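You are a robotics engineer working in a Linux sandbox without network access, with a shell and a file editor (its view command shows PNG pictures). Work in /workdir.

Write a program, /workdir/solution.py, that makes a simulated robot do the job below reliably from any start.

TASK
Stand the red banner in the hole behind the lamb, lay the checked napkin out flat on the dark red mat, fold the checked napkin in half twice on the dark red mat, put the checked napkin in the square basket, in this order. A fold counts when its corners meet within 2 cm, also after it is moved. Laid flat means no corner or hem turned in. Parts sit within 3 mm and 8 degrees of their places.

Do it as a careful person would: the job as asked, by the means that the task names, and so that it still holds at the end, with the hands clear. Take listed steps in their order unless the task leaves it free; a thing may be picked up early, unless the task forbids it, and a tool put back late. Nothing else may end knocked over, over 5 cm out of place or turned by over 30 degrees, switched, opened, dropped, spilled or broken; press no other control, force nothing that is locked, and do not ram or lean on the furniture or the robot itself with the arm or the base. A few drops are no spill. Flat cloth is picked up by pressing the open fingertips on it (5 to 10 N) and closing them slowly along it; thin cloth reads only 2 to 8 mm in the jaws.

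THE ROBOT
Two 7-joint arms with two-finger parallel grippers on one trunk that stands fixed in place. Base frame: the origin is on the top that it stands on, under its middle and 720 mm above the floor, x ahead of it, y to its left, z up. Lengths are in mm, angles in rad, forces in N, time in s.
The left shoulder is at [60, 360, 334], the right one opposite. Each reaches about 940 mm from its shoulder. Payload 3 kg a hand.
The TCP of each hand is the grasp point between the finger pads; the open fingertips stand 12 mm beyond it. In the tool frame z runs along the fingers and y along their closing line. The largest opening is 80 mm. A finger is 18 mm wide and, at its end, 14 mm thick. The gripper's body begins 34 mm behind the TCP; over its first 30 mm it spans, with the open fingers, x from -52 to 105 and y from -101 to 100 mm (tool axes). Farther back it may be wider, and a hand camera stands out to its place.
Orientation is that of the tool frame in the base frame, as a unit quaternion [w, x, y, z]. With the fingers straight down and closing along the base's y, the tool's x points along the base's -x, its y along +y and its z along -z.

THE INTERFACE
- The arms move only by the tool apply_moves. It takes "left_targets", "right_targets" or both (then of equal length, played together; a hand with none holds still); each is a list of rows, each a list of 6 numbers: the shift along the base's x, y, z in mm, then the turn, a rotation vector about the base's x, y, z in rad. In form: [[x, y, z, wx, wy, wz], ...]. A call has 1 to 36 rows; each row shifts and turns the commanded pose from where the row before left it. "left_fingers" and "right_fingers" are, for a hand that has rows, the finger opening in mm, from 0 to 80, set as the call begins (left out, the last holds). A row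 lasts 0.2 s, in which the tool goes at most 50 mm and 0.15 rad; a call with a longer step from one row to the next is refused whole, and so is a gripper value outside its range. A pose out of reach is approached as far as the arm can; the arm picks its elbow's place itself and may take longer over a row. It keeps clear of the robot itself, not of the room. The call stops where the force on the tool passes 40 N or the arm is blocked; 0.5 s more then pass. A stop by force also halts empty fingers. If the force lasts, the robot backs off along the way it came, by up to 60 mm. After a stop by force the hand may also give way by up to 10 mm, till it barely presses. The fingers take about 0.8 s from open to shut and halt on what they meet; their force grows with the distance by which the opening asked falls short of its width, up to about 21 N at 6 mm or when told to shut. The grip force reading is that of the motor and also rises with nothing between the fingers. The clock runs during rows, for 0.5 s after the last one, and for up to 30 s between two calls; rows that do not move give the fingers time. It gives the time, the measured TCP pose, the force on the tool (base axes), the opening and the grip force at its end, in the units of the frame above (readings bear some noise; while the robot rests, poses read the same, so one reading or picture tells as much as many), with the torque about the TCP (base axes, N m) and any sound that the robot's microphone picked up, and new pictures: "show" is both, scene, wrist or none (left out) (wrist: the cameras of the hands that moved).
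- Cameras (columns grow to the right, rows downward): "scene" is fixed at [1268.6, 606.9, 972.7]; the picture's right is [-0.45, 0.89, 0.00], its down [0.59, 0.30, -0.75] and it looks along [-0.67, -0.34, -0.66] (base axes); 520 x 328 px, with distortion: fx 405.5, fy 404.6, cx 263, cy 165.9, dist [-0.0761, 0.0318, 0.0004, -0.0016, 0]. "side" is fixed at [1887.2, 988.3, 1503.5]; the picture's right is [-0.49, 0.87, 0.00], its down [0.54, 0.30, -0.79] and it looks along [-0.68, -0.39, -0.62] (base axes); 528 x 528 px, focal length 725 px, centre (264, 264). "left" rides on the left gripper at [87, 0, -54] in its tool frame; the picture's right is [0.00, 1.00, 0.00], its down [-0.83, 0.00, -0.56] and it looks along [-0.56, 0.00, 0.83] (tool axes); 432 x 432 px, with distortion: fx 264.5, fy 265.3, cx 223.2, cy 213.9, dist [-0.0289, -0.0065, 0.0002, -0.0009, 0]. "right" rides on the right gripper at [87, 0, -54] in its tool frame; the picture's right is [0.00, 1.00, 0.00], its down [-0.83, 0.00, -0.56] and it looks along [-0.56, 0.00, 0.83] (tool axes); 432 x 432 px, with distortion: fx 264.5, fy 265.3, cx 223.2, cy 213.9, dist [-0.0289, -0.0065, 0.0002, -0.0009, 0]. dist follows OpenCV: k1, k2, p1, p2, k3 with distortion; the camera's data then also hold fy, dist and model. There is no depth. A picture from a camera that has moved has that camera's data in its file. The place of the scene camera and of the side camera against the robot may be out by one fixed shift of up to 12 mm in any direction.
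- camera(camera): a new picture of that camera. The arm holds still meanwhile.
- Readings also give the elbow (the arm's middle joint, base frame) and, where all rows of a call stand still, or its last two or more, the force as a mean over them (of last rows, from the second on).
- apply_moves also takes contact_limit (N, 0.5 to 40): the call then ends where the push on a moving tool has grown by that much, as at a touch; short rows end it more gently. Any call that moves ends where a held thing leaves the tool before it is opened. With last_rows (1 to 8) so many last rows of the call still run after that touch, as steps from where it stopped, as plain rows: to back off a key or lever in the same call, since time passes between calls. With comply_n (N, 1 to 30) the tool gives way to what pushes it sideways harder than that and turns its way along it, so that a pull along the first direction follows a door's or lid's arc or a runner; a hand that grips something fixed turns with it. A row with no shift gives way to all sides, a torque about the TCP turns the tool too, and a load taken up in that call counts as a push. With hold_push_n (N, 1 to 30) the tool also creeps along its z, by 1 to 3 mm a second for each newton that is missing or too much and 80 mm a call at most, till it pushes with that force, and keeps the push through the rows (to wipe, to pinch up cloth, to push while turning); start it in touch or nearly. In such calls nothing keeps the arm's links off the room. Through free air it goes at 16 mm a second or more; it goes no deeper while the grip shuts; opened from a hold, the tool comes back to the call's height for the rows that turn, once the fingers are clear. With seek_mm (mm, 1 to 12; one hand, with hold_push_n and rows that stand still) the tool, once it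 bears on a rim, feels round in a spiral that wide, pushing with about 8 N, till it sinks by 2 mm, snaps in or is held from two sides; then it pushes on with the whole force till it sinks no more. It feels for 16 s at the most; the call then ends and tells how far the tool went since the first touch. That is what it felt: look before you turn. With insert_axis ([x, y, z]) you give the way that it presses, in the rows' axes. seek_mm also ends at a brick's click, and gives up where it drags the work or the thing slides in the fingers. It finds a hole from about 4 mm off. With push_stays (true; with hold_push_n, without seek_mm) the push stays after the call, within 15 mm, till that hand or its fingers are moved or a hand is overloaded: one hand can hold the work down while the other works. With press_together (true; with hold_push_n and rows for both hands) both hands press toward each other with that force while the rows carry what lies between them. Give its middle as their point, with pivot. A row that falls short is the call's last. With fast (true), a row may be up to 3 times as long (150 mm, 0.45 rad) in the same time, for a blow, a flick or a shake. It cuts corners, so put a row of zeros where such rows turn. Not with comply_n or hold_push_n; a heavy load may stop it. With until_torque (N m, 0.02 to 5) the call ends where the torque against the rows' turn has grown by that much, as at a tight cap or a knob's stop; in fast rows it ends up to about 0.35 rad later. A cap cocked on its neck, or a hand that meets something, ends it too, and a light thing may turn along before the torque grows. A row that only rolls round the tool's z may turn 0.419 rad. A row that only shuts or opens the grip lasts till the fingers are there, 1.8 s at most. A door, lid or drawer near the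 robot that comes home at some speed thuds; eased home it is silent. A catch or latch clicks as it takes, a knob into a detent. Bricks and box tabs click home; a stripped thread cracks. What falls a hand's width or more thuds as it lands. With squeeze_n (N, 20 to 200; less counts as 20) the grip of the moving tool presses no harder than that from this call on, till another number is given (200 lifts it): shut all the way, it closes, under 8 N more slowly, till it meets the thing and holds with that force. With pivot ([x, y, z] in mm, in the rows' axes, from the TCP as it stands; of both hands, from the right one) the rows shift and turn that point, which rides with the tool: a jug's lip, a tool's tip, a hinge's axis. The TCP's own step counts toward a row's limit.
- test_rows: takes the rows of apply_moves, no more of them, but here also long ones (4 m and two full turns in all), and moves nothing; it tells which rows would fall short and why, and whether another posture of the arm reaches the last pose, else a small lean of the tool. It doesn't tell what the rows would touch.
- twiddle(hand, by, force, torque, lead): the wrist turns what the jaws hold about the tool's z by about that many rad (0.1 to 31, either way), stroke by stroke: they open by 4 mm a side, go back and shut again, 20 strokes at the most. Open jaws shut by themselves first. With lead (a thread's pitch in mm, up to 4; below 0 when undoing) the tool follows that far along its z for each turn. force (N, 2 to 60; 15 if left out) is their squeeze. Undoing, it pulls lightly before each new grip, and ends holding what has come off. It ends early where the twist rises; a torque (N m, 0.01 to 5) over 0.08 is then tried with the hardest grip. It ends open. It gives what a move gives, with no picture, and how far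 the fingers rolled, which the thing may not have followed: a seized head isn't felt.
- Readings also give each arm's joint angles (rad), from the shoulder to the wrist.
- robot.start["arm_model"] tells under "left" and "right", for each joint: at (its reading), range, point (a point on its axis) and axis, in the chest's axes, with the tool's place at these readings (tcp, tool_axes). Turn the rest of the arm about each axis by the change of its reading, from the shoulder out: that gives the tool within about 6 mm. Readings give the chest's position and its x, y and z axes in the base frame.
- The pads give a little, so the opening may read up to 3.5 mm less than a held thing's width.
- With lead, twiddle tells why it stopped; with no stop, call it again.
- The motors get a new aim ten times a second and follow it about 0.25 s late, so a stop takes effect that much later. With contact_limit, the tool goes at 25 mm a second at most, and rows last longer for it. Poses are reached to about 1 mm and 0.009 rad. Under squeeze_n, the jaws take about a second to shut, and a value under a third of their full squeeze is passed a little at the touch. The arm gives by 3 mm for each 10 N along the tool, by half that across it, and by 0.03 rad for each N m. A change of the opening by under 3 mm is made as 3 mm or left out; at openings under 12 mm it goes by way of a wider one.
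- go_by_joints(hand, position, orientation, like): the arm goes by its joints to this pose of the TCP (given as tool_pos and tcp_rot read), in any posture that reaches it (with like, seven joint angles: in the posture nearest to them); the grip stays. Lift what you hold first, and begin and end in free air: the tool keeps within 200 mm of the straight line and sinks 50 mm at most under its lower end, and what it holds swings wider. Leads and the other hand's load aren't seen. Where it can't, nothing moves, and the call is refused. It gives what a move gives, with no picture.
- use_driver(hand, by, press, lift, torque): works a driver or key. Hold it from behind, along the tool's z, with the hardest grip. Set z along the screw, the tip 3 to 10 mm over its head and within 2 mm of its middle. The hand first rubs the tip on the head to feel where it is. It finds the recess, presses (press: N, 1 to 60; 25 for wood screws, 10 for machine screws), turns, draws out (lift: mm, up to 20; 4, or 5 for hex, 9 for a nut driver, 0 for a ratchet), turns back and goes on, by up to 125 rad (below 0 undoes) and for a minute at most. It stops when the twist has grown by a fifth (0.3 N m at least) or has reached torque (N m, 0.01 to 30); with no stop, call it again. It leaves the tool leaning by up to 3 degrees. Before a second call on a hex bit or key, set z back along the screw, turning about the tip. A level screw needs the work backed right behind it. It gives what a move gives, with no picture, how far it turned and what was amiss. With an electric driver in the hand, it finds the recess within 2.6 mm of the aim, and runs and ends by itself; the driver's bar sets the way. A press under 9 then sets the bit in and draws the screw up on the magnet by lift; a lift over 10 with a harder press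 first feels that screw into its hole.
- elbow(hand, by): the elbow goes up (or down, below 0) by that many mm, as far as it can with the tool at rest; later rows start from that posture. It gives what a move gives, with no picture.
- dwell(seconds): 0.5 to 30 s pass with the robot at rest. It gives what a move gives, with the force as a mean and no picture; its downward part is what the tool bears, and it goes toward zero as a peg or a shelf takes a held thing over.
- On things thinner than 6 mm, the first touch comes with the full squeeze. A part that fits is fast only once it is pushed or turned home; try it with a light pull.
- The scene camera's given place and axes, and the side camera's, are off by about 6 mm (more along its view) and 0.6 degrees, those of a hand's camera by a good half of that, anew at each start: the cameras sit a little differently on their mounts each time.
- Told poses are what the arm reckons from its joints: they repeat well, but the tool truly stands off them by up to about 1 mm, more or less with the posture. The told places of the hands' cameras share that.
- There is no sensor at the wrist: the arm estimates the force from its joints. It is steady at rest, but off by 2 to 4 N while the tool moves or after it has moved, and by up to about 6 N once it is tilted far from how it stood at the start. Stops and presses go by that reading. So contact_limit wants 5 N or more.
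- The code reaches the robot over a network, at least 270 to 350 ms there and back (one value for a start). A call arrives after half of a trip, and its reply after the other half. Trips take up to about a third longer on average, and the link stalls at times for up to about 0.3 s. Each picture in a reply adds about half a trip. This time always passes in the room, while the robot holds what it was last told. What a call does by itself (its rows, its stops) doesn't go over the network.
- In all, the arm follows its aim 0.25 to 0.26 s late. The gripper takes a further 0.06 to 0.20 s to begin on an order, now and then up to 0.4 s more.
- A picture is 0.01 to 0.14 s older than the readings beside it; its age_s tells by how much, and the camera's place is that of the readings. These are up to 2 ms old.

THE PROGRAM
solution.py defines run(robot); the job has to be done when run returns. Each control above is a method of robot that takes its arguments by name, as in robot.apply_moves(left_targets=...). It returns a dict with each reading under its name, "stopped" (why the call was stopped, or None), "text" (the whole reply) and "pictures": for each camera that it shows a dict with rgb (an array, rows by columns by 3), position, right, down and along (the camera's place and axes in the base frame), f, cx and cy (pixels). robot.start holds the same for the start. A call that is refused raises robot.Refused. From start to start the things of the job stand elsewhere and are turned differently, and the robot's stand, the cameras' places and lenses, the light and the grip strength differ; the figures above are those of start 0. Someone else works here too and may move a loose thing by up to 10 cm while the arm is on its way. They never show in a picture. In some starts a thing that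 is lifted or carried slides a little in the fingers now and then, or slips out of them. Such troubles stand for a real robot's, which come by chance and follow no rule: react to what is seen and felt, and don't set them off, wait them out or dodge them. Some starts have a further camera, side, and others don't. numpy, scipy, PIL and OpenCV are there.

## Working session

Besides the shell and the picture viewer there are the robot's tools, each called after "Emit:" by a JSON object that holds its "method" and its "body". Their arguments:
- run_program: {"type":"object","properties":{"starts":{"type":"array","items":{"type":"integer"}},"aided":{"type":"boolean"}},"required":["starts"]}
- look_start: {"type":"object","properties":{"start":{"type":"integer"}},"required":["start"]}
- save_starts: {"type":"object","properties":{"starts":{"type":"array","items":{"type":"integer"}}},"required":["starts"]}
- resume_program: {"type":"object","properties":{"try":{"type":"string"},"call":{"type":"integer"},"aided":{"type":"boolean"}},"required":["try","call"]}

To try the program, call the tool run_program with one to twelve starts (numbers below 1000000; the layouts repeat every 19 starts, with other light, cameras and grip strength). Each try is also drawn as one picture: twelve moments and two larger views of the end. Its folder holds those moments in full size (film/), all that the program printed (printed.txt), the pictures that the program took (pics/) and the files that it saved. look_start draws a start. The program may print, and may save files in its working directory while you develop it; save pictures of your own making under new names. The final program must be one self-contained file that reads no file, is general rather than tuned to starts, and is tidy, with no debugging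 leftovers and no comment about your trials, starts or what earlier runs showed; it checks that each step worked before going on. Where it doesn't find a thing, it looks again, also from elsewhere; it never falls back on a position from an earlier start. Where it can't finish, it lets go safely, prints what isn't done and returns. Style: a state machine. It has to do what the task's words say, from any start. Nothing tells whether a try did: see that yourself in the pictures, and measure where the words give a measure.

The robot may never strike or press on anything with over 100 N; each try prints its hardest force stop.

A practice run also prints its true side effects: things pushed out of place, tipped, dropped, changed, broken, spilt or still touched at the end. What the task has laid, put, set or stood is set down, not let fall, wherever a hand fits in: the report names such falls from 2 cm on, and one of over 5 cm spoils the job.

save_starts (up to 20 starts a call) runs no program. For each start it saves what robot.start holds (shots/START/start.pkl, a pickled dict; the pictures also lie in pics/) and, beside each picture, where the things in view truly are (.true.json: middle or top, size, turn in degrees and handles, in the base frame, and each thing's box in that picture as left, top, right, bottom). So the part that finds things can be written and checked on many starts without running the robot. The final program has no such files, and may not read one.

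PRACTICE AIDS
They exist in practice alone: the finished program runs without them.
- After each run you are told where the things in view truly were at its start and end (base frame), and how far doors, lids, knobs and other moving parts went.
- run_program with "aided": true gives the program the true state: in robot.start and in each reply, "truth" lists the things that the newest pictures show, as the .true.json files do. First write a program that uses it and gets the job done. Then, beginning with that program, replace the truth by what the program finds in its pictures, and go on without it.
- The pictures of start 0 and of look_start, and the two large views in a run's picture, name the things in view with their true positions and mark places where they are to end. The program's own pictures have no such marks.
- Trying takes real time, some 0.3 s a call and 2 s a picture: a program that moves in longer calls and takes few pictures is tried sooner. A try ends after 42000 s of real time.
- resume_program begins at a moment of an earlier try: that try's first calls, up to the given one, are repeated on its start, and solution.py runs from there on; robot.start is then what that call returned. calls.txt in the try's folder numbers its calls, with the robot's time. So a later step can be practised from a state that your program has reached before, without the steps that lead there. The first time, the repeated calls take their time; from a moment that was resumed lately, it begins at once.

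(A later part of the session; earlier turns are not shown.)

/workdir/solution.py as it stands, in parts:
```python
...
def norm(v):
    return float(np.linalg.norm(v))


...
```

Emit:
{"method": "run_program", "body": {"starts": [523,524,525,526,527,528,529,530,531,532,533,534]}}

```text
start 523: the program ran to its end; ended at 516 s after 170 calls; force stops 0; side effects: none; picture: runs/263_start523/film.png
truly, at the start (base frame, mm): plaster lamb middle [241.0, 214.0, 40.0], turned 162.0 degrees; easter banner middle [447.0, 212.0, 73.0], turned -98.0 degrees; checked napkin middle [599.0, 322.0, 11.0], its own corners [[504.0, 440.0, 1.0], [507.0, 224.0, 1.0], [690.0, 192.0, 1.0], [683.0, 427.0, 1.0]], 48% lying open; dark red mat top [405.0, -152.0, 4.0], turned -91.0 degrees; square basket top [361.0, 413.0, 5.0], turned -90.0 degrees; banner block middle [451.0, 239.0, 12.0], turned -98.0 degrees; square basket middle [361.0, 413.0, 15.0], turned -90.0 degrees; white egg middle [546.0, 742.0, 71.0], turned 0.0 degrees; dark red mat middle [405.0, -152.0, 2.0], turned -91.0 degrees; white egg middle [494.0, 794.0, 71.0], turned 0.0 degrees; dye bowl middle [290.0, 750.0, 80.0], turned 0.0 degrees
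truly, at the end (base frame, mm): plaster lamb middle [241.0, 215.0, 40.0], turned 162.0 degrees; easter banner middle [307.0, 186.0, 71.0], turned -34.0 degrees; checked napkin middle [351.0, 387.0, 14.0], its own corners [[269.0, 338.0, 7.0], [275.0, 327.0, 12.0], [274.0, 327.0, 10.0], [277.0, 328.0, 8.0]], 23% lying open; dark red mat top [405.0, -152.0, 4.0], turned -91.0 degrees; square basket top [361.0, 411.0, 5.0], turned -90.0 degrees; small t-shirt middle [369.0, -584.0, 52.0], its own corners (two of the hem, then the upper outer ends) [[479.0, -559.0, 55.0], [476.0, -634.0, 49.0], [397.0, -651.0, 51.0], [400.0, -521.0, 52.0]], the middle of its top edge [480.0, -582.0, 51.0], 29% lying open; banner block middle [451.0, 238.0, 12.0], turned -98.0 degrees; folded t-shirt middle [376.0, -582.0, 31.0], turned -89.0 degrees; folded t-shirt middle [387.0, -589.0, 10.0], turned -91.0 degrees; square basket middle [361.0, 411.0, 15.0], turned -90.0 degrees
The job is done.

start 524: the program ran to its end; ended at 586 s after 189 calls; force stops 0; side effects: none; picture: runs/263_start524/film.png
truly, at the start (base frame, mm): plaster lamb middle [214.0, 226.0, 40.0], turned 154.0 degrees; easter banner middle [355.0, 222.0, 73.0], turned -94.0 degrees; checked napkin middle [599.0, 322.0, 11.0], its own corners [[504.0, 440.0, 1.0], [507.0, 224.0, 1.0], [690.0, 192.0, 1.0], [683.0, 427.0, 1.0]], 48% lying open; dark red mat top [414.0, -150.0, 4.0], turned -90.0 degrees; square basket top [361.0, 413.0, 5.0], turned -90.0 degrees; square basket middle [361.0, 413.0, 15.0], turned -90.0 degrees; white egg middle [546.0, 742.0, 71.0], turned 0.0 degrees; white egg middle [494.0, 794.0, 71.0], turned 0.0 degrees; dye bowl middle [290.0, 750.0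, 80.0], turned 0.0 degrees; banner block middle [357.0, 249.0, 12.0], turned -94.0 degrees; boiled egg tray middle [520.0, 820.0, 50.0], turned 90.0 degrees; white egg middle [546.0, 846.0, 71.0], turned 0.0 degrees; dark red mat middle [414.0, -150.0, 2.0], turned -90.0 degrees
truly, at the end (base frame, mm): plaster lamb middle [214.0, 226.0, 40.0], turned 154.0 degrees; easter banner middle [274.0, 187.0, 71.0], turned -44.0 degrees; checked napkin middle [356.0, 407.0, 12.0], its own corners [[293.0, 339.0, 18.0], [287.0, 341.0, 6.0], [299.0, 334.0, 10.0], [298.0, 338.0, 9.0]], 25% lying open; dark red mat top [414.0, -150.0, 4.0], turned -90.0 degrees; square basket top [361.0, 409.0, 5.0], turned -90.0 degrees; small t-shirt middle [369.0, -584.0, 52.0], its own corners (two of the hem, then the upper outer ends) [[479.0, -559.0, 55.0], [476.0, -634.0, 49.0], [397.0, -651.0, 51.0], [400.0, -521.0, 52.0]], the middle of its top edge [480.0, -582.0, 51.0], 29% lying open; folded t-shirt middle [376.0, -582.0, 31.0], turned -89.0 degrees; folded t-shirt middle [387.0, -589.0, 10.0], turned -91.0 degrees; banner block middle [355.0, 249.0, 12.0], turned -94.0 degrees; square basket middle [361.0, 409.0, 15.0], turned -90.0 degrees
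bring_basket: stopped in row 17 (left hand): the held thing left the tool
bring_basket: stopped in row 7 (left hand): the held thing left the tool
bring_basket: stopped in row 7 (left hand): the held thing left the tool
The job is done.

start 525: the program ran to its end; ended at 480 s after 151 calls; force stops 0; side effects: none; picture: runs/263_start525/film.png
truly, at the start (base frame, mm): plaster lamb middle [257.0, 237.0, 40.0], turned 166.0 degrees; easter banner middle [459.0, 201.0, 73.0], turned -88.0 degrees; checked napkin middle [599.0, 322.0, 11.0], its own corners [[504.0, 440.0, 1.0], [507.0, 224.0, 1.0], [690.0, 192.0, 1.0], [683.0, 427.0, 1.0]], 48% lying open; dark red mat top [417.0, -155.0, 4.0], turned -90.0 degrees; square basket top [361.0, 413.0, 5.0], turned -90.0 degrees; square basket middle [361.0, 413.0, 15.0], turned -90.0 degrees; banner block middle [457.0, 228.0, 12.0], turned -87.0 degrees; white egg middle [546.0, 742.0, 71.0], turned 0.0 degrees; dark red mat middle [417.0, -155.0, 2.0], turned -90.0 degrees; white egg middle [494.0, 794.0, 71.0], turned 0.0 degrees; dye bowl middle [290.0, 750.0, 80.0], turned 0.0 degrees; boiled egg tray middle [520.0, 820.0, 50.0], turned 90.0 degrees
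truly, at the end (base frame, mm): plaster lamb middle [257.0, 238.0, 40.0], turned 166.0 degrees; easter banner middle [324.0, 213.0, 71.0], turned -32.0 degrees; checked napkin middle [352.0, 404.0, 14.0], its own corners [[286.0, 341.0, 9.0], [298.0, 332.0, 6.0], [289.0, 333.0, 8.0], [296.0, 335.0, 6.0]], 24% lying open; dark red mat top [417.0, -155.0, 4.0], turned -90.0 degrees; square basket top [359.0, 412.0, 5.0], turned -90.0 degrees; small t-shirt middle [369.0, -584.0, 52.0], its own corners (two of the hem, then the upper outer ends) [[479.0, -559.0, 55.0], [476.0, -634.0, 49.0], [397.0, -651.0, 51.0], [400.0, -521.0, 52.0]], the middle of its top edge [480.0, -582.0, 51.0], 29% lying open; folded t-shirt middle [376.0, -582.0, 31.0], turned -89.0 degrees; banner block middle [455.0, 227.0, 12.0], turned -87.0 degrees; folded t-shirt middle [387.0, -589.0, 10.0], turned -91.0 degrees; square basket middle [359.0, 412.0, 15.0], turned -90.0 degrees
The job is done.

start 526: the program ran to its end; ended at 499 s after 161 calls; force stops 1, the hardest at 40 N; side effects: none; picture: runs/263_start526/film.png
truly, at the start (base frame, mm): plaster lamb middle [285.0, 226.0, 40.0], turned -171.0 degrees; easter banner middle [445.0, 206.0, 73.0], turned -69.0 degrees; checked napkin middle [599.0, 322.0, 11.0], its own corners [[504.0, 440.0, 1.0], [507.0, 224.0, 1.0], [690.0, 192.0, 1.0], [683.0, 427.0, 1.0]], 48% lying open; dark red mat top [447.0, -157.0, 4.0], turned -90.0 degrees; square basket top [361.0, 413.0, 5.0], turned -90.0 degrees; dark red mat middle [447.0, -157.0, 2.0], turned -90.0 degrees; square basket middle [361.0, 413.0, 15.0], turned -90.0 degrees; white egg middle [546.0, 742.0, 71.0], turned 0.0 degrees; banner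 block middle [435.0, 232.0, 12.0], turned -69.0 degrees; white egg middle [494.0, 794.0, 71.0], turned 0.0 degrees; dye bowl middle [290.0, 750.0, 80.0], turned 0.0 degrees; boiled egg tray middle [520.0, 820.0, 50.0], turned 90.0 degrees
truly, at the end (base frame, mm): plaster lamb middle [286.0, 227.0, 40.0], turned -171.0 degrees; easter banner middle [355.0, 222.0, 71.0], turned -26.0 degrees; checked napkin middle [346.0, 403.0, 15.0], its own corners [[289.0, 338.0, 7.0], [290.0, 332.0, 7.0], [293.0, 336.0, 7.0], [290.0, 337.0, 6.0]], 23% lying open; dark red mat top [447.0, -157.0, 4.0], turned -90.0 degrees; square basket top [361.0, 413.0, 5.0], turned -90.0 degrees; small t-shirt middle [369.0, -584.0, 52.0], its own corners (two of the hem, then the upper outer ends) [[479.0, -559.0, 55.0], [476.0, -634.0, 49.0], [397.0, -651.0, 51.0], [400.0, -521.0, 52.0]], the middle of its top edge [480.0, -582.0, 51.0], 29% lying open; folded t-shirt middle [376.0, -582.0, 31.0], turned -89.0 degrees; banner block middle [435.0, 231.0, 12.0], turned -69.0 degrees; folded t-shirt middle [387.0, -589.0, 10.0], turned -91.0 degrees; square basket middle [361.0, 413.0, 15.0], turned -90.0 degrees; dark red mat middle [447.0, -157.0, 2.0], turned -90.0 degrees
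The job is done.

start 527: the program ran to its end; ended at 524 s after 170 calls; force stops 0; side effects: none; picture: runs/263_start527/film.png
truly, at the start (base frame, mm): plaster lamb middle [251.0, 217.0, 40.0], turned -159.0 degrees; easter banner middle [406.0, 202.0, 73.0], turned -100.0 degrees; checked napkin middle [599.0, 322.0, 11.0], its own corners [[504.0, 440.0, 1.0], [507.0, 224.0, 1.0], [690.0, 192.0, 1.0], [683.0, 427.0, 1.0]], 48% lying open; dark red mat top [420.0, -154.0, 4.0], turned -91.0 degrees; square basket top [361.0, 413.0, 5.0], turned -90.0 degrees; dark red mat middle [420.0, -154.0, 2.0], turned -91.0 degrees; square basket middle [361.0, 413.0, 15.0], turned -90.0 degrees; white egg middle [546.0, 742.0, 71.0], turned 0.0 degrees; white egg middle [494.0, 794.0, 71.0], turned 0.0 degrees; dye bowl middle [290.0, 750.0, 80.0], turned 0.0 degrees; banner block middle [411.0, 229.0, 12.0], turned -100.0 degrees
truly, at the end (base frame, mm): plaster lamb middle [251.0, 217.0, 40.0], turned -159.0 degrees; easter banner middle [316.0, 218.0, 71.0], turned -33.0 degrees; checked napkin middle [353.0, 396.0, 13.0], its own corners [[278.0, 348.0, 19.0], [280.0, 333.0, 10.0], [284.0, 336.0, 9.0], [284.0, 338.0, 9.0]], 24% lying open; dark red mat top [420.0, -154.0, 4.0], turned -91.0 degrees; square basket top [362.0, 411.0, 5.0], turned -90.0 degrees; small t-shirt middle [369.0, -584.0, 52.0], its own corners (two of the hem, then the upper outer ends) [[479.0, -559.0, 55.0], [476.0, -634.0, 49.0], [397.0, -651.0, 51.0], [400.0, -521.0, 52.0]], the middle of its top edge [480.0, -582.0, 51.0], 29% lying open; folded t-shirt middle [376.0, -582.0, 31.0], turned -89.0 degrees; banner block middle [410.0, 229.0, 12.0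], turned -100.0 degrees; folded t-shirt middle [387.0, -589.0, 10.0], turned -91.0 degrees; square basket middle [362.0, 411.0, 15.0], turned -90.0 degrees
The job is done.

start 528: the program ran to its end; ended at 519 s after 166 calls; force stops 0; side effects: none; picture: runs/263_start528/film.png
truly, at the start (base frame, mm): plaster lamb middle [286.0, 211.0, 40.0], turned -159.0 degrees; easter banner middle [460.0, 209.0, 73.0], turned -105.0 degrees; checked napkin middle [599.0, 322.0, 11.0], its own corners [[504.0, 440.0, 1.0], [507.0, 224.0, 1.0], [690.0, 192.0, 1.0], [683.0, 427.0, 1.0]], 48% lying open; dark red mat top [432.0, -155.0, 4.0], turned -90.0 degrees; square basket top [361.0, 413.0, 5.0], turned -90.0 degrees; square basket middle [361.0, 413.0, 15.0], turned -90.0 degrees; banner block middle [467.0, 235.0, 12.0], turned -105.0 degrees; white egg middle [546.0, 742.0, 71.0], turned 0.0 degrees; dark red mat middle [432.0, -155.0, 2.0], turned -90.0 degrees; white egg middle [494.0, 794.0, 71.0], turned 0.0 degrees; dye bowl middle [290.0, 750.0, 80.0], turned 0.0 degrees; boiled egg tray middle [520.0, 820.0, 50.0], turned 90.0 degrees
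truly, at the end (base frame, mm): plaster lamb middle [286.0, 211.0, 40.0], turned -159.0 degrees; easter banner middle [352.0, 215.0, 71.0], turned -25.0 degrees; checked napkin middle [350.0, 395.0, 15.0], its own corners [[294.0, 338.0, 6.0], [282.0, 323.0, 21.0], [283.0, 321.0, 19.0], [299.0, 337.0, 6.0]], 24% lying open; dark red mat top [432.0, -155.0, 4.0], turned -90.0 degrees; square basket top [361.0, 409.0, 5.0], turned -90.0 degrees; small t-shirt middle [369.0, -584.0, 52.0], its own corners (two of the hem, then the upper outer ends) [[479.0, -559.0, 55.0], [476.0, -634.0, 49.0], [397.0, -651.0, 51.0], [400.0, -521.0, 52.0]], the middle of its top edge [480.0, -582.0, 51.0], 29% lying open; banner block middle [467.0, 235.0, 12.0], turned -105.0 degrees; folded t-shirt middle [376.0, -582.0, 31.0], turned -89.0 degrees; folded t-shirt middle [387.0, -589.0, 10.0], turned -91.0 degrees; square basket middle [361.0, 409.0, 15.0], turned -90.0 degrees; dark red mat middle [432.0, -155.0, 2.0], turned -90.0 degrees
The job is done.

start 529: the program ran to its end; ended at 468 s after 153 calls; force stops 0; side effects: none; picture: runs/263_start529/film.png
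truly, at the start (base frame, mm): plaster lamb middle [229.0, 228.0, 40.0], turned -163.0 degrees; easter banner middle [341.0, 224.0, 73.0], turned -95.0 degrees; checked napkin middle [599.0, 322.0, 11.0], its own corners [[504.0, 440.0, 1.0], [507.0, 224.0, 1.0], [690.0, 192.0, 1.0], [683.0, 427.0, 1.0]], 48% lying open; dark red mat top [404.0, -149.0, 4.0], turned -91.0 degrees; square basket top [361.0, 413.0, 5.0], turned -90.0 degrees; square basket middle [361.0, 413.0, 15.0], turned -90.0 degrees; white egg middle [546.0, 742.0, 71.0], turned 0.0 degrees; banner block middle [343.0, 251.0, 12.0], turned -95.0 degrees; dark red mat middle [404.0, -149.0, 2.0], turned -91.0 degrees; white egg middle [494.0, 794.0, 71.0], turned 0.0 degrees; dye bowl middle [290.0, 750.0, 80.0], turned 0.0 degrees; boiled egg tray middle [520.0, 820.0, 50.0], turned 90.0 degrees
truly, at the end (base frame, mm): plaster lamb middle [228.0, 228.0, 40.0], turned -163.0 degrees; easter banner middle [294.0, 226.0, 71.0], turned -34.0 degrees; checked napkin middle [356.0, 402.0, 15.0], its own corners [[300.0, 329.0, 6.0], [302.0, 331.0, 11.0], [296.0, 329.0, 13.0], [300.0, 330.0, 7.0]], 25% lying open; dark red mat top [404.0, -149.0, 4.0], turned -91.0 degrees; square basket top [363.0, 412.0, 5.0], turned -90.0 degrees; small t-shirt middle [369.0, -584.0, 52.0], its own corners (two of the hem, then the upper outer ends) [[479.0, -559.0, 55.0], [476.0, -634.0, 49.0], [397.0, -651.0, 51.0], [400.0, -521.0, 52.0]], the middle of its top edge [480.0, -582.0, 51.0], 29% lying open; folded t-shirt middle [376.0, -582.0, 31.0], turned -89.0 degrees; folded t-shirt middle [387.0, -589.0, 10.0], turned -91.0 degrees; banner block middle [342.0, 251.0, 12.0], turned -94.0 degrees; square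 basket middle [363.0, 412.0, 15.0], turned -90.0 degrees
The job is done.

start 530: the program ran to its end; ended at 538 s after 172 calls; force stops 0; side effects: none; picture: runs/263_start530/film.png
truly, at the start (base frame, mm): plaster lamb middle [267.0, 217.0, 40.0], turned -179.0 degrees; easter banner middle [392.0, 206.0, 73.0], turned -73.0 degrees; checked napkin middle [599.0, 322.0, 11.0], its own corners [[504.0, 440.0, 1.0], [507.0, 224.0, 1.0], [690.0, 192.0, 1.0], [683.0, 427.0, 1.0]], 48% lying open; dark red mat top [424.0, -152.0, 4.0], turned -92.0 degrees; square basket top [361.0, 413.0, 5.0], turned -90.0 degrees; square basket middle [361.0, 413.0, 15.0], turned -90.0 degrees; white egg middle [546.0, 742.0, 71.0], turned 0.0 degrees; white egg middle [494.0, 794.0, 71.0], turned 0.0 degrees; dye bowl middle [290.0, 750.0, 80.0], turned 0.0 degrees; dark red mat middle [424.0, -152.0, 2.0], turned -92.0 degrees; banner block middle [383.0, 232.0, 12.0], turned -73.0 degrees; boiled egg tray middle [520.0, 820.0, 50.0], turned 90.0 degrees; white egg middle [546.0, 846.0, 71.0], turned 0.0 degrees
truly, at the end (base frame, mm): plaster lamb middle [267.0, 217.0, 40.0], turned -179.0 degrees; easter banner middle [336.0, 206.0, 71.0], turned -25.0 degrees; checked napkin middle [349.0, 404.0, 10.0], its own corners [[282.0, 332.0, 17.0], [281.0, 346.0, 8.0], [291.0, 331.0, 10.0], [288.0, 325.0, 6.0]], 25% lying open; dark red mat top [424.0, -152.0, 4.0], turned -92.0 degrees; square basket top [362.0, 410.0, 5.0], turned -90.0 degrees; small t-shirt middle [369.0, -584.0, 52.0], its own corners (two of the hem, then the upper outer ends) [[479.0, -559.0, 55.0], [476.0, -634.0, 49.0], [397.0, -651.0, 51.0], [400.0, -521.0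, 52.0]], the middle of its top edge [480.0, -582.0, 51.0], 29% lying open; folded t-shirt middle [376.0, -582.0, 31.0], turned -89.0 degrees; folded t-shirt middle [387.0, -589.0, 10.0], turned -91.0 degrees; banner block middle [383.0, 231.0, 12.0], turned -73.0 degrees; square basket middle [362.0, 410.0, 15.0], turned -90.0 degrees
bring_basket: stopped in row 15 (left hand): the held thing left the tool
The job is done.

start 531: the program ran to its end; ended at 493 s after 153 calls; force stops 0; side effects: none; picture: runs/263_start531/film.png
truly, at the start (base frame, mm): plaster lamb middle [271.0, 226.0, 40.0], turned 153.0 degrees; easter banner middle [408.0, 218.0, 73.0], turned -81.0 degrees; checked napkin middle [599.0, 322.0, 11.0], its own corners [[504.0, 440.0, 1.0], [507.0, 224.0, 1.0], [690.0, 192.0, 1.0], [683.0, 427.0, 1.0]], 48% lying open; dark red mat top [406.0, -148.0, 4.0], turned -91.0 degrees; square basket top [361.0, 413.0, 5.0], turned -90.0 degrees; square basket middle [361.0, 413.0, 15.0], turned -90.0 degrees; dye bowl middle [290.0, 750.0, 80.0], turned 0.0 degrees; white egg middle [546.0, 742.0, 71.0], turned 0.0 degrees; white egg middle [494.0, 794.0, 71.0], turned 0.0 degrees; banner block middle [404.0, 245.0, 12.0], turned -81.0 degrees; boiled egg tray middle [520.0, 820.0, 50.0], turned 90.0 degrees; dark red mat middle [406.0, -148.0, 2.0], turned -91.0 degrees; white egg middle [546.0, 846.0, 71.0], turned 0.0 degrees; white egg middle [494.0, 898.0, 71.0], turned 0.0 degrees; dye bowl middle [290.0, 920.0, 80.0], turned 0.0 degrees
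truly, at the end (base frame, mm): plaster lamb middle [271.0, 226.0, 40.0], turned 153.0 degrees; easter banner middle [334.0, 192.0, 71.0], turned -32.0 degrees; checked napkin middle [350.0, 408.0, 14.0], its own corners [[286.0, 341.0, 12.0], [289.0, 339.0, 12.0], [287.0, 341.0, 13.0], [286.0, 338.0, 11.0]], 26% lying open; dark red mat top [406.0, -148.0, 4.0], turned -91.0 degrees; square basket top [359.0, 414.0, 5.0], turned -90.0 degrees; small t-shirt middle [369.0, -584.0, 52.0], its own corners (two of the hem, then the upper outer ends) [[479.0, -559.0, 55.0], [476.0, -634.0, 49.0], [397.0, -651.0, 51.0], [400.0, -521.0, 52.0]], the middle of its top edge [480.0, -582.0, 51.0], 29% lying open; folded t-shirt middle [376.0, -582.0, 31.0], turned -89.0 degrees; banner block middle [404.0, 245.0, 12.0], turned -81.0 degrees; folded t-shirt middle [387.0, -589.0, 10.0], turned -91.0 degrees; square basket middle [359.0, 414.0, 15.0], turned -90.0 degrees
The job is done.

start 532: the program ran to its end; ended at 488 s after 152 calls; force stops 0; side effects: none; picture: runs/263_start532/film.png
truly, at the start (base frame, mm): plaster lamb middle [226.0, 230.0, 40.0], turned 152.0 degrees; easter banner middle [435.0, 214.0, 73.0], turned -84.0 degrees; checked napkin middle [599.0, 322.0, 11.0], its own corners [[504.0, 440.0, 1.0], [507.0, 224.0, 1.0], [690.0, 192.0, 1.0], [683.0, 427.0, 1.0]], 48% lying open; dark red mat top [447.0, -151.0, 4.0], turned -90.0 degrees; square basket top [361.0, 413.0, 5.0], turned -90.0 degrees; square basket middle [361.0, 413.0, 15.0], turned -90.0 degrees; white egg middle [546.0, 742.0, 71.0], turned 0.0 degrees; banner block middle [432.0, 241.0, 12.0], turned -84.0 degrees; white egg middle [494.0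, 794.0, 71.0], turned 0.0 degrees; dye bowl middle [290.0, 750.0, 80.0], turned 0.0 degrees; dark red mat middle [447.0, -151.0, 2.0], turned -90.0 degrees; boiled egg tray middle [520.0, 820.0, 50.0], turned 90.0 degrees; white egg middle [546.0, 846.0, 71.0], turned 0.0 degrees
truly, at the end (base frame, mm): plaster lamb middle [226.0, 231.0, 40.0], turned 152.0 degrees; easter banner middle [287.0, 192.0, 71.0], turned -39.0 degrees; checked napkin middle [355.0, 415.0, 11.0], its own corners [[289.0, 345.0, 8.0], [285.0, 352.0, 6.0], [292.0, 345.0, 10.0], [291.0, 345.0, 9.0]], 26% lying open; dark red mat top [447.0, -151.0, 4.0], turned -90.0 degrees; square basket top [363.0, 417.0, 5.0], turned -91.0 degrees; small t-shirt middle [369.0, -584.0, 52.0], its own corners (two of the hem, then the upper outer ends) [[479.0, -559.0, 55.0], [476.0, -634.0, 49.0], [397.0, -651.0, 51.0], [400.0, -521.0, 52.0]], the middle of its top edge [480.0, -582.0, 51.0], 29% lying open; folded t-shirt middle [376.0, -582.0, 31.0], turned -89.0 degrees; banner block middle [431.0, 241.0, 12.0], turned -84.0 degrees; folded t-shirt middle [387.0, -589.0, 10.0], turned -91.0 degrees; square basket middle [363.0, 417.0, 15.0], turned -91.0 degrees
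The job is done.

start 533: the program ran to its end; ended at 479 s after 151 calls; force stops 0; side effects: none; picture: runs/263_start533/film.png
truly, at the start (base frame, mm): plaster lamb middle [292.0, 217.0, 40.0], turned 162.0 degrees; easter banner middle [437.0, 200.0, 73.0], turned -83.0 degrees; checked napkin middle [599.0, 322.0, 11.0], its own corners [[504.0, 440.0, 1.0], [507.0, 224.0, 1.0], [690.0, 192.0, 1.0], [683.0, 427.0, 1.0]], 48% lying open; dark red mat top [414.0, -150.0, 4.0], turned -90.0 degrees; square basket top [361.0, 413.0, 5.0], turned -90.0 degrees; banner block middle [433.0, 227.0, 12.0], turned -83.0 degrees; square basket middle [361.0, 413.0, 15.0], turned -90.0 degrees; white egg middle [546.0, 742.0, 71.0], turned 0.0 degrees; dark red mat middle [414.0, -150.0, 2.0], turned -90.0 degrees; dye bowl middle [290.0, 750.0, 80.0], turned 0.0 degrees; white egg middle [494.0, 794.0, 71.0], turned 0.0 degrees; boiled egg tray middle [520.0, 820.0, 50.0], turned 90.0 degrees; white egg middle [546.0, 846.0, 71.0], turned 0.0 degrees
truly, at the end (base frame, mm): plaster lamb middle [292.0, 217.0, 40.0], turned 162.0 degrees; easter banner middle [358.0, 189.0, 71.0], turned -32.0 degrees; checked napkin middle [351.0, 403.0, 15.0], its own corners [[287.0, 339.0, 14.0], [295.0, 332.0, 9.0], [286.0, 333.0, 16.0], [297.0, 342.0, 6.0]], 23% lying open; dark red mat top [414.0, -150.0, 4.0], turned -90.0 degrees; square basket top [361.0, 412.0, 5.0], turned -90.0 degrees; small t-shirt middle [369.0, -584.0, 52.0], its own corners (two of the hem, then the upper outer ends) [[479.0, -559.0, 55.0], [476.0, -634.0, 49.0], [397.0, -651.0, 51.0], [400.0, -521.0, 52.0]], the middle of its top edge [480.0, -582.0, 51.0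], 29% lying open; folded t-shirt middle [376.0, -582.0, 31.0], turned -89.0 degrees; banner block middle [433.0, 227.0, 12.0], turned -83.0 degrees; folded t-shirt middle [387.0, -589.0, 10.0], turned -91.0 degrees; square basket middle [361.0, 412.0, 15.0], turned -90.0 degrees
The job is done.

start 534: the program ran to its end; ended at 504 s after 159 calls; force stops 0; side effects: none; picture: runs/263_start534/film.png
truly, at the start (base frame, mm): plaster lamb middle [277.0, 204.0, 40.0], turned -178.0 degrees; easter banner middle [411.0, 214.0, 73.0], turned -78.0 degrees; checked napkin middle [599.0, 322.0, 11.0], its own corners [[504.0, 440.0, 1.0], [507.0, 224.0, 1.0], [690.0, 192.0, 1.0], [683.0, 427.0, 1.0]], 48% lying open; dark red mat top [414.0, -145.0, 4.0], turned -89.0 degrees; square basket top [361.0, 413.0, 5.0], turned -90.0 degrees; dark red mat middle [414.0, -145.0, 2.0], turned -89.0 degrees; square basket middle [361.0, 413.0, 15.0], turned -90.0 degrees; banner block middle [406.0, 241.0, 12.0], turned -78.0 degrees; white egg middle [546.0, 742.0, 71.0], turned 0.0 degrees; white egg middle [494.0, 794.0, 71.0], turned 0.0 degrees; dye bowl middle [290.0, 750.0, 80.0], turned 0.0 degrees
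truly, at the end (base frame, mm): plaster lamb middle [277.0, 204.0, 40.0], turned -177.0 degrees; easter banner middle [345.0, 193.0, 71.0], turned -29.0 degrees; checked napkin middle [349.0, 403.0, 14.0], its own corners [[283.0, 345.0, 6.0], [284.0, 334.0, 10.0], [284.0, 340.0, 12.0], [287.0, 343.0, 8.0]], 24% lying open; dark red mat top [414.0, -145.0, 4.0], turned -89.0 degrees; square basket top [362.0, 409.0, 5.0], turned -90.0 degrees; small t-shirt middle [369.0, -584.0, 52.0], its own corners (two of the hem, then the upper outer ends) [[479.0, -559.0, 55.0], [476.0, -634.0, 49.0], [397.0, -651.0, 51.0], [400.0, -521.0, 52.0]], the middle of its top edge [480.0, -582.0, 51.0], 29% lying open; folded t-shirt middle [376.0, -582.0, 31.0], turned -89.0 degrees; banner block middle [406.0, 240.0, 12.0], turned -79.0 degrees; folded t-shirt middle [387.0, -589.0, 10.0], turned -91.0 degrees; square basket middle [362.0, 409.0, 15.0], turned -90.0 degrees
The job is done.
```

```bash
cd /workdir && cp solution.py tmp/final_263.py && cp -r src tmp/src_263 && ls runs/263_start528 && ls dev | tr '\n' ' ' && cat > dev/q.py <<'E'
import sys, numpy as np
from itertools import combinations
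def Q(c):
    c=np.array(c,float); return max(np.linalg.norm(a-b) for a,b in combinations(c,2)), max(np.linalg.norm((a-b)[:2]) for a,b in combinations(c,2))
if __name__=='__main__':
    for l in sys.stdin:
        n,c=l.split(' ',1); print(n,'%.1f (flat %.1f)'%Q(eval(c)))
E
python3 dev/q.py <<'E'
523 [[269.0, 338.0, 7.0], [275.0, 327.0, 12.0], [274.0, 327.0, 10.0], [277.0, 328.0, 8.0]]
524 [[293.0, 339.0, 18.0], [287.0, 341.0, 6.0], [299.0, 334.0, 10.0], [298.0, 338.0, 9.0]]
525 [[286.0, 341.0, 9.0], [298.0, 332.0, 6.0], [289.0, 333.0, 8.0], [296.0, 335.0, 6.0]]
526 [[289.0, 338.0, 7.0], [290.0, 332.0, 7.0], [293.0, 336.0, 7.0], [290.0, 337.0, 6.0]]
527 [[278.0, 348.0, 19.0], [280.0, 333.0, 10.0], [284.0, 336.0, 9.0], [284.0, 338.0, 9.0]]
528 [[294.0, 338.0, 6.0], [282.0, 323.0, 21.0], [283.0, 321.0, 19.0], [299.0, 337.0, 6.0]]
529 [[300.0, 329.0, 6.0], [302.0, 331.0, 11.0], [296.0, 329.0, 13.0], [300.0, 330.0, 7.0]]
530 [[282.0, 332.0, 17.0], [281.0, 346.0, 8.0], [291.0, 331.0, 10.0], [288.0, 325.0, 6.0]]
531 [[286.0, 341.0, 12.0], [289.0, 339.0, 12.0], [287.0, 341.0, 13.0], [286.0, 338.0, 11.0]]
532 [[289.0, 345.0, 8.0], [285.0, 352.0, 6.0], [292.0, 345.0, 10.0], [291.0, 345.0, 9.0]]
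533 [[287.0, 339.0, 14.0], [295.0, 332.0, 9.0], [286.0, 333.0, 16.0], [297.0, 342.0, 6.0]]
534 [[283.0, 345.0, 6.0], [284.0, 334.0, 10.0], [284.0, 340.0, 12.0], [287.0, 343.0, 8.0]]
E
```

```text
calls.txt
film
film.png
pics
printed.txt
solution.py
al.py all2.py az.py b2.py base.py bias.py bias2.py bl.py bx.py c2.py c3.py cam.py cc.py cs.py cu.py cu2.py cv.py cz.py dg.py ds.py dt.py dv.py dw.py dx.py dz.py e1.py e10.py e11.py e12.py e13.py e14.py e15.py e16.py e17.py e18.py e19.py e2.py e20.py e21.py e22.py e23.py e24.py e25.py e26.py e27.py e28.py e29.py e3.py e30.py e31.py e32.py e33.py e34.py e35.py e36.py e37.py e38.py e39.py e4.py e40.py e41.py e42.py e43.py e44.py e45.py e46.py e47.py e48.py e49.py e5.py e50.py e51.py e52.py e53.py e54.py e55.py e56.py e57.py e58.py e59.py e6.py e60.py e61.py e62.py e63.py e7.py e8.py e9.py ed.py ev.py f1.py f2.py film.py fl.py fm.py fs.py fv.py fz.py gv.py hf.py hv.py iv.py ivs.sh jj.py k.py kin.py l2.sh lg.sh lib.py ln.py log.py lr.py lr2.py ls.py m71.py m72.py m78.py mont.py mw.py mw2.py nips.py np.py nv.py pf.py pg.py ph.py ph2.py pk.py pp.py pz.py qg.py qv.py res.py rp.py rv.py sc.py seq.py sets.py sg.py st.py summ.py sv.py sx.py t1.py t10.py t11.py t12.py t13.py t14.py t15.py t16.py t17.py t18.py t2.py t3.py t4.py t5.py t6.py t7.py t8.py t9.py tb.sh th.py tk.py tn.py tr.py tw.py unused.py wp.py wr.py ws.sh wv.py wz.py x.py x1.py x10.py x11.py x12.py x13.py x14.py x15.py x16.py x17.py x18.py x19.py x2.py x20.py x21.py x22.py x23.py x24.py x25.py x26.py x27.py x28.py x29.py x3.py x30.py x31.py x32.py x33.py x34.py x35.py x36.py x37.py x38.py x39.py x4.py x40.py x41.py x42.py x43.py x44.py x45.py x46.py x47.py x48.py x49.py x5.py x50.py x51.py x52.py x53.py x54.py x55.py x56.py x57.py x58.py x59.py x6.py x60.py x61.py x62.py x63.py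 x64.py x65.py x66.py x67.py x68.py x69.py x7.py x70.py x71.py x72.py x73.py x74.py x75.py x76.py x77.py x78.py x79.py x8.py x80.py x81.py x82.py x83.py x84.py x85.py x86.py x87.py x88.py x89.py x9.py x90.py x91.py x92.py x93.py x94.py x95.py x96.py 523 13.5 (flat 12.8)
524 14.5 (flat 13.9)
525 15.3 (flat 15.0)
526 6.1 (flat 6.1)
527 17.6 (flat 15.1)
528 26.6 (flat 22.6)
529 8.1 (flat 6.3)
530 22.2 (flat 22.1)
531 3.7 (flat 3.6)
532 10.7 (flat 9.9)
533 17.4 (flat 14.2)
534 11.7 (flat 11.0)
```

```bash
cd /workdir && cat src/c_cloth.py && cat tmp/v.py
```

```text
# ---------------------------------------------------------------- the napkin's shape

def left_of(direction):
    return np.array([-direction[1], direction[0]])


def deal(grips):
    """Which hand takes which of two grips, each a place and a closing direction."""
    return dict(zip(BOTH, sorted(grips, key=lambda grip: grip[0] @ heading(-55))))


def within_press(grips):
    return all(can_press(hand, grip[0]) for hand, grip in deal(grips).items())


class Corner:
    """A corner of an outline, with the directions of the hems that leave it."""

    def __init__(self, outline, index):
        self.index = index
        self.ahead, self.behind, meet = self.hems(outline, 6, 32)
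        self.angle = (bearing(self.behind) - bearing(self.ahead)) % 360
        self.inward = heading(bearing(self.ahead) + self.angle / 2)
        self.point = meet if norm(meet - outline[index]) < 7 else outline[index]
        self.ideal = self.hems(outline, 22, 70)[2]
        self.blunt = float(((outline - self.ideal) @ self.inward).min())

    def hems(self, outline, near, far):
        """The directions of the two hems between those distances from the corner, and where their lines meet."""
        arms = [outline[(self.index + sign * np.arange(near, far)) % len(outline)] for sign in (1, -1)]
        ahead, behind = (unit(outer.mean(0) - inner.mean(0)) for inner, outer in (np.split(arm, 2) for arm in arms))
        run = np.linalg.lstsq(np.c_[ahead, -behind], arms[1].mean(0) - arms[0].mean(0), rcond=None)[0][0]
        return ahead, behind, arms[0].mean(0) + run * ahead


class Napkin:
    """The napkin's outline from above, taken to lie at one level: anticlockwise points, a millimetre apart."""

    def __init__(self, view, level, outline, whole):
        self.view, self.level, self.whole = view, level, whole
        smooth = ndimage.gaussian_filter1d(outline, 2.0, axis=0, mode='wrap')
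        self.outline = resample(np.r_[smooth, smooth[:1]], 1.0)
        self.share = area(self.outline) / NAPKIN_SIDE ** 2
        self.box = Box(self.outline)

    def corners(self):
        """The places at which the outline juts out sharply."""
        ahead, behind = (np.roll(self.outline, shift, 0) - self.outline for shift in (-20, 20))
        angle = np.degrees(np.arctan2(*behind.T[::-1]) - np.arctan2(*ahead.T[::-1])) % 360
        sharpest = angle == ndimage.minimum_filter1d(angle, 41, mode='wrap')
        return [Corner(self.outline, index) for index in np.flatnonzero(sharpest & (angle < 130))]

    def nose(self, course, depth):
        """The middle and the width of the outline at a depth behind its foremost point along course."""
        axes = np.array([heading(course), heading(course + 90)])
        ahead, aside = (self.outline @ axes.T).T
        aside = aside[ahead > ahead.max() - depth]
        return (ahead.max() - depth, (aside.min() + aside.max()) / 2) @ axes, np.ptp(aside)

    def corner_gap(self, course):
        """About how far apart the stacked corners lie that point along course: fanned out, they make a broad nose."""
        ahead = self.outline @ heading(course)
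        nose = self.outline[ahead > ahead.max() - 17]
        first, last = (nose[np.argmax(nose @ heading(course + turn))] for turn in (-35, 35))
        return max(self.nose(course, 10)[1] - 11, norm(first - last))

    def tip_height(self, other, course):
        """The height of the foremost point along course: where the sight lines of two outlines cross."""
        lines = []
        for napkin in (self, other):
            eye, tip = napkin.view.origin, (napkin.outline @ heading(course)).max()
            slope = (tip - eye[:2] @ heading(course)) / (eye[2] - napkin.level)
            lines.append((tip + slope * napkin.level, slope))
        return np.divide(*np.subtract(*lines))

    def corner_toward(self, direction):
        return Corner(self.outline, int(np.argmax(self.outline @ direction)))

    def stretch(self, first, second):
        """The outline from one corner on to another."""
        count = (second.index - first.index) % len(self.outline) + 1
        return np.roll(self.outline, -first.index, 0)[:count]

    def side(self, facing):
        """The side whose outward bearing is nearest to facing."""
        return Side(self, *(self.corner_toward(heading(self.box.facing(facing) + turn)) for turn in (-45, 45)))

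    def sides(self):
        return [self.side(self.box.yaw + turn) for turn in (0, 90, 180, 270)]

    def best_hem(self, facing):
        """The stretch within reach that looks most like a whole hem and faces that way, or None."""
        sides = [Side(self, a, b) for a, b in permutations(self.corners(), 2)]
        hems = [s for s in sides if 200 < s.length < 320 and s.flaw() < 140 * self.share and s.in_reach()]
        return min(hems, default=None, key=lambda s: s.flaw() - 25 * heading(s.facing) @ heading(facing))

    def diagonal(self):
        """Grips for two corners that lie so far apart that they are opposite ones, or None."""
        first, second = (self.corner_toward(sign * self.box.axes[np.argmax(self.box.size)]) for sign in (1, -1))
        grips = [(c.point + 32 * c.inward, left_of(c.inward)) for c in (first, second)]
        return grips if within_press(grips) and norm(first.point - second.point) > 365 else None

    def white_stripe(self, point, along):
        """How far along from a point the middle of the nearest white stripe lies."""
        run, across = np.meshgrid(np.arange(-2 * CHECKS, 2 * CHECKS), np.arange(-6, CHECKS - 6))
        places = point + np.dstack([run, across]) @ [along, left_of(along)]
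        light = self.view.sample(np.dstack([places, np.full_like(run, MAT_TOP + CLOTH)]))[0][..., 0].mean(0)
        wave = (light - light.mean()) * np.hanning(len(light)) @ np.exp(2j * np.pi * run[0] / CHECKS)
        return np.angle(wave) * CHECKS / (2 * np.pi)

    def halving_grips(self):
        """Grips at the middles of two opposite hems, both on the same edge of the same stripe."""
        (first, forth), (second, back) = grips = [self.side(facing).middle_grip(12) for facing in (0, 180)]
        stripes = np.array([self.white_stripe(*grip) for grip in grips])
        shifts = min((nearest_turn(stripes + (edge, -edge), 0, CHECKS) for edge in (-CHECKS / 4, CHECKS / 4)), key=norm)
        return [(first + shifts[0] * forth, forth), (second + shifts[1] * back, back)]

    def bluntest_corner(self):
        return max((side.first for side in self.sides()), key=lambda corner: corner.blunt)

    def slack(self, facing):
        """By how much the two hems that run toward facing fall short of their length."""
        return [max(NAPKIN_SIDE - self.side(facing + turn).length, 0) for turn in (-90, 90)]

    def is_flat(self):
        straight = all(side.length > 278 and side.bend < 18 for side in self.sides())
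        return straight and self.share > 0.92 and self.bluntest_corner().blunt < 11.5

    def is_folded(self, times):
        short, long = np.sort(self.box.size)
        if times == 1:
            straight = all(side.bend < 16 for side in self.sides())
            return straight and 0.47 < self.share < 0.52 and short < 162 and 295 < long < 319
        return 0.21 < self.share < 0.3 and long < 180

    def is_packet(self):
        return 0.18 < self.share < 0.3 and self.box.size.max() < 175


class Side:
    """The part of a napkin's outline between two of its corners."""

    def __init__(self, napkin, first, second):
        self.first, self.second = first, second
        self.points = napkin.stretch(first, second)
        self.length = norm(second.point - first.point)
        self.along = unit(second.point - first.point)
        self.facing = bearing(self.along) - 90
        self.bend = float(np.abs((self.points - first.point) @ left_of(self.along)).max())

    def flaw(self):
        """How unlike a whole hem with two square corners this side is."""
        skew = sum(max(abs(corner.angle - 90) - 20, 0) for corner in (self.first, self.second))
        return abs(self.length - NAPKIN_SIDE) + abs(len(self.points) - NAPKIN_SIDE) + self.bend + skew

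    def in_reach(self):
        return within_press(self.corner_grips())

    def middle_grip(self, inset, onward=0.0):
        """A place set in from the side's middle, and the side's direction there."""
        run = (self.points - self.first.point) @ self.along - onward
        a, b = (self.points[np.argmin(np.abs(run - self.length / 2 - reach))] for reach in (-30, 30))
        return (a + b) / 2 + inset * left_of(unit(b - a)), unit(b - a)

    def corner_grips(self, depth=33.0, inset=12.0):
        """For each end, a place on the adjoining side and a closing direction across this one."""
        ends = ((self.first.point, self.first.behind, self.first.ahead),
                (self.second.point, self.second.ahead, self.second.behind))
        return [(point + depth * adjoining + inset * own, unit(adjoining + left_of(self.along)))
                for point, adjoining, own in ends]


def find_napkin(view, grounds, z, half=340, cell=1.0):
    """The napkin, or None. On the grounds' warm colours all of it shows, elsewhere its blue checks do."""
    plan = Plan(view, at(view.origin, z), half, cell)
    r, _, b = channels(plan.rgb)
    on_ground = np.any([plan.within(ground.corners(-10)) for ground in grounds if ground], 0)
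    checks = plan.closed(is_blue(plan.rgb) & plan.seen, 22)
    cloth = plan.opened(np.where(on_ground, (b > 0.8 * r) & plan.seen, checks), 5)
    for outline in plan.outlines(cloth)[:4]:
        inside = plan.within(outline)
        if area(outline) > 5000 and checks[inside].mean() > 0.6 and np.percentile(r[inside], 85) > 0.5:
            rim = ndimage.binary_dilation(inside, iterations=3)
            return Napkin(view, z, outline, whole=bool(plan.seen[rim].all()))
    return None
import cv2,numpy as np,sys
rows=[]
for spec in sys.argv[1:]:
    d,ns=spec.split(':'); ims=[]
    for n in ns.split(','):
        im=cv2.imread(f'/workdir/runs/{d}/pics/{n}_left.png')[100:235,155:290].repeat(2,0).repeat(2,1)
        cv2.putText(im,d[-3:]+' '+n,(3,14),0,0.5,(0,255,255),1); ims.append(im)
    rows.append(np.hstack(ims))
W=max(r.shape[1] for r in rows)
cv2.imwrite('/workdir/tmp/m.png',np.vstack([np.pad(r,((0,0),(0,W-r.shape[1]),(0,0))) for r in rows]))
```

```bash
cd /workdir && for s in 528 530; do echo == $s; ls runs/263_start$s/pics | grep png | tr '\n' ' '; echo; tail -45 runs/263_start$s/calls.txt | cut -c1-150; done
```

```text
== 528
000_left.png 000_right.png 000_scene.png 000_side.png 002_left.png 004_left.png 005_left.png 007_left.png 008_left.png 010_left.png 011_left.png 013_left.png 014_left.png 018_left.png 026_left.png 028_left.png 029_left.png 031_left.png 043_left.png 045_left.png 047_left.png 071_left.png 088_left.png 105_left.png 124_left.png 125_left.png 133_left.png 134_left.png 135_left.png 136_left.png 147_left.png 148_left.png 150_left.png 181_left.png 182_left.png 183_left.png 191_left.png 192_left.png 193_left.png 194_left.png 195_left.png 206_left.png 207_left.png 
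122 389.3 s apply_moves
123 391.9 s apply_moves
124 393.4 s apply_moves
125 396.2 s apply_moves
126 399.6 s apply_moves
127 401.5 s apply_moves
128 404.5 s apply_moves
129 407.4 s apply_moves
130 408.4 s apply_moves
131 410.3 s apply_moves
132 415.1 s apply_moves
133 423.1 s apply_moves
134 427.9 s apply_moves
135 430.0 s apply_moves
136 431.6 s apply_moves
137 433.0 s apply_moves
138 435.2 s apply_moves
139 436.7 s apply_moves
140 438.3 s apply_moves
141 443.1 s apply_moves
142 445.8 s apply_moves
143 448.4 s apply_moves
144 451.1 s apply_moves
145 453.1 s apply_moves
146 455.7 s apply_moves
147 458.9 s apply_moves
148 460.2 s apply_moves
149 461.6 s apply_moves
150 463.2 s apply_moves
151 465.9 s apply_moves
152 468.5 s apply_moves
153 471.8 s apply_moves
154 474.6 s apply_moves
155 477.4 s apply_moves
156 483.9 s apply_moves
157 486.4 s apply_moves
158 487.6 s apply_moves
159 495.8 s apply_moves
160 499.6 s apply_moves
161 506.4 s apply_moves
162 507.7 s apply_moves
163 509.5 s apply_moves
164 513.9 s apply_moves
165 516.6 s apply_moves
166 519.2 s apply_moves
== 530
000_left.png 000_right.png 000_scene.png 000_side.png 002_left.png 004_left.png 005_left.png 007_left.png 008_left.png 010_left.png 011_left.png 013_left.png 014_left.png 018_left.png 026_left.png 028_left.png 029_left.png 031_left.png 043_left.png 045_left.png 047_left.png 071_left.png 088_left.png 105_left.png 123_left.png 124_left.png 132_left.png 133_left.png 134_left.png 142_left.png 143_left.png 144_left.png 145_left.png 156_left.png 157_left.png 158_left.png 159_left.png 170_left.png 171_left.png 172_left.png 198_left.png 199_left.png 200_left.png 201_left.png 202_left.png 212_left.png 214_left.png 
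128 398.7 s apply_moves
129 405.8 s apply_moves
130 407.1 s apply_moves
131 409.0 s apply_moves
132 414.6 s apply_moves
133 417.7 s apply_moves
134 420.4 s apply_moves
135 422.7 s apply_moves
136 425.6 s apply_moves
137 428.6 s apply_moves
138 429.9 s apply_moves
139 432.0 s apply_moves
140 436.3 s apply_moves
141 438.0 s apply_moves
142 440.8 s apply_moves
143 443.5 s apply_moves
144 444.6 s apply_moves
145 446.5 s apply_moves
146 451.4 s apply_moves
147 459.4 s apply_moves
148 464.3 s apply_moves
149 465.8 s apply_moves
150 467.3 s apply_moves
151 468.8 s apply_moves
152 471.2 s apply_moves
153 472.7 s apply_moves
154 474.4 s apply_moves
155 479.1 s apply_moves
156 481.5 s go_by_joints
157 484.2 s apply_moves
158 486.9 s apply_moves
159 490.1 s apply_moves
160 493.1 s apply_moves
161 496.0 s apply_moves
162 502.6 s apply_moves
163 505.0 s apply_moves
164 506.5 s apply_moves
165 514.6 s apply_moves
166 518.0 s apply_moves
167 525.0 s apply_moves
168 526.3 s apply_moves
169 528.2 s apply_moves
170 532.6 s apply_moves
171 535.4 s apply_moves
172 538.1 s apply_moves
```

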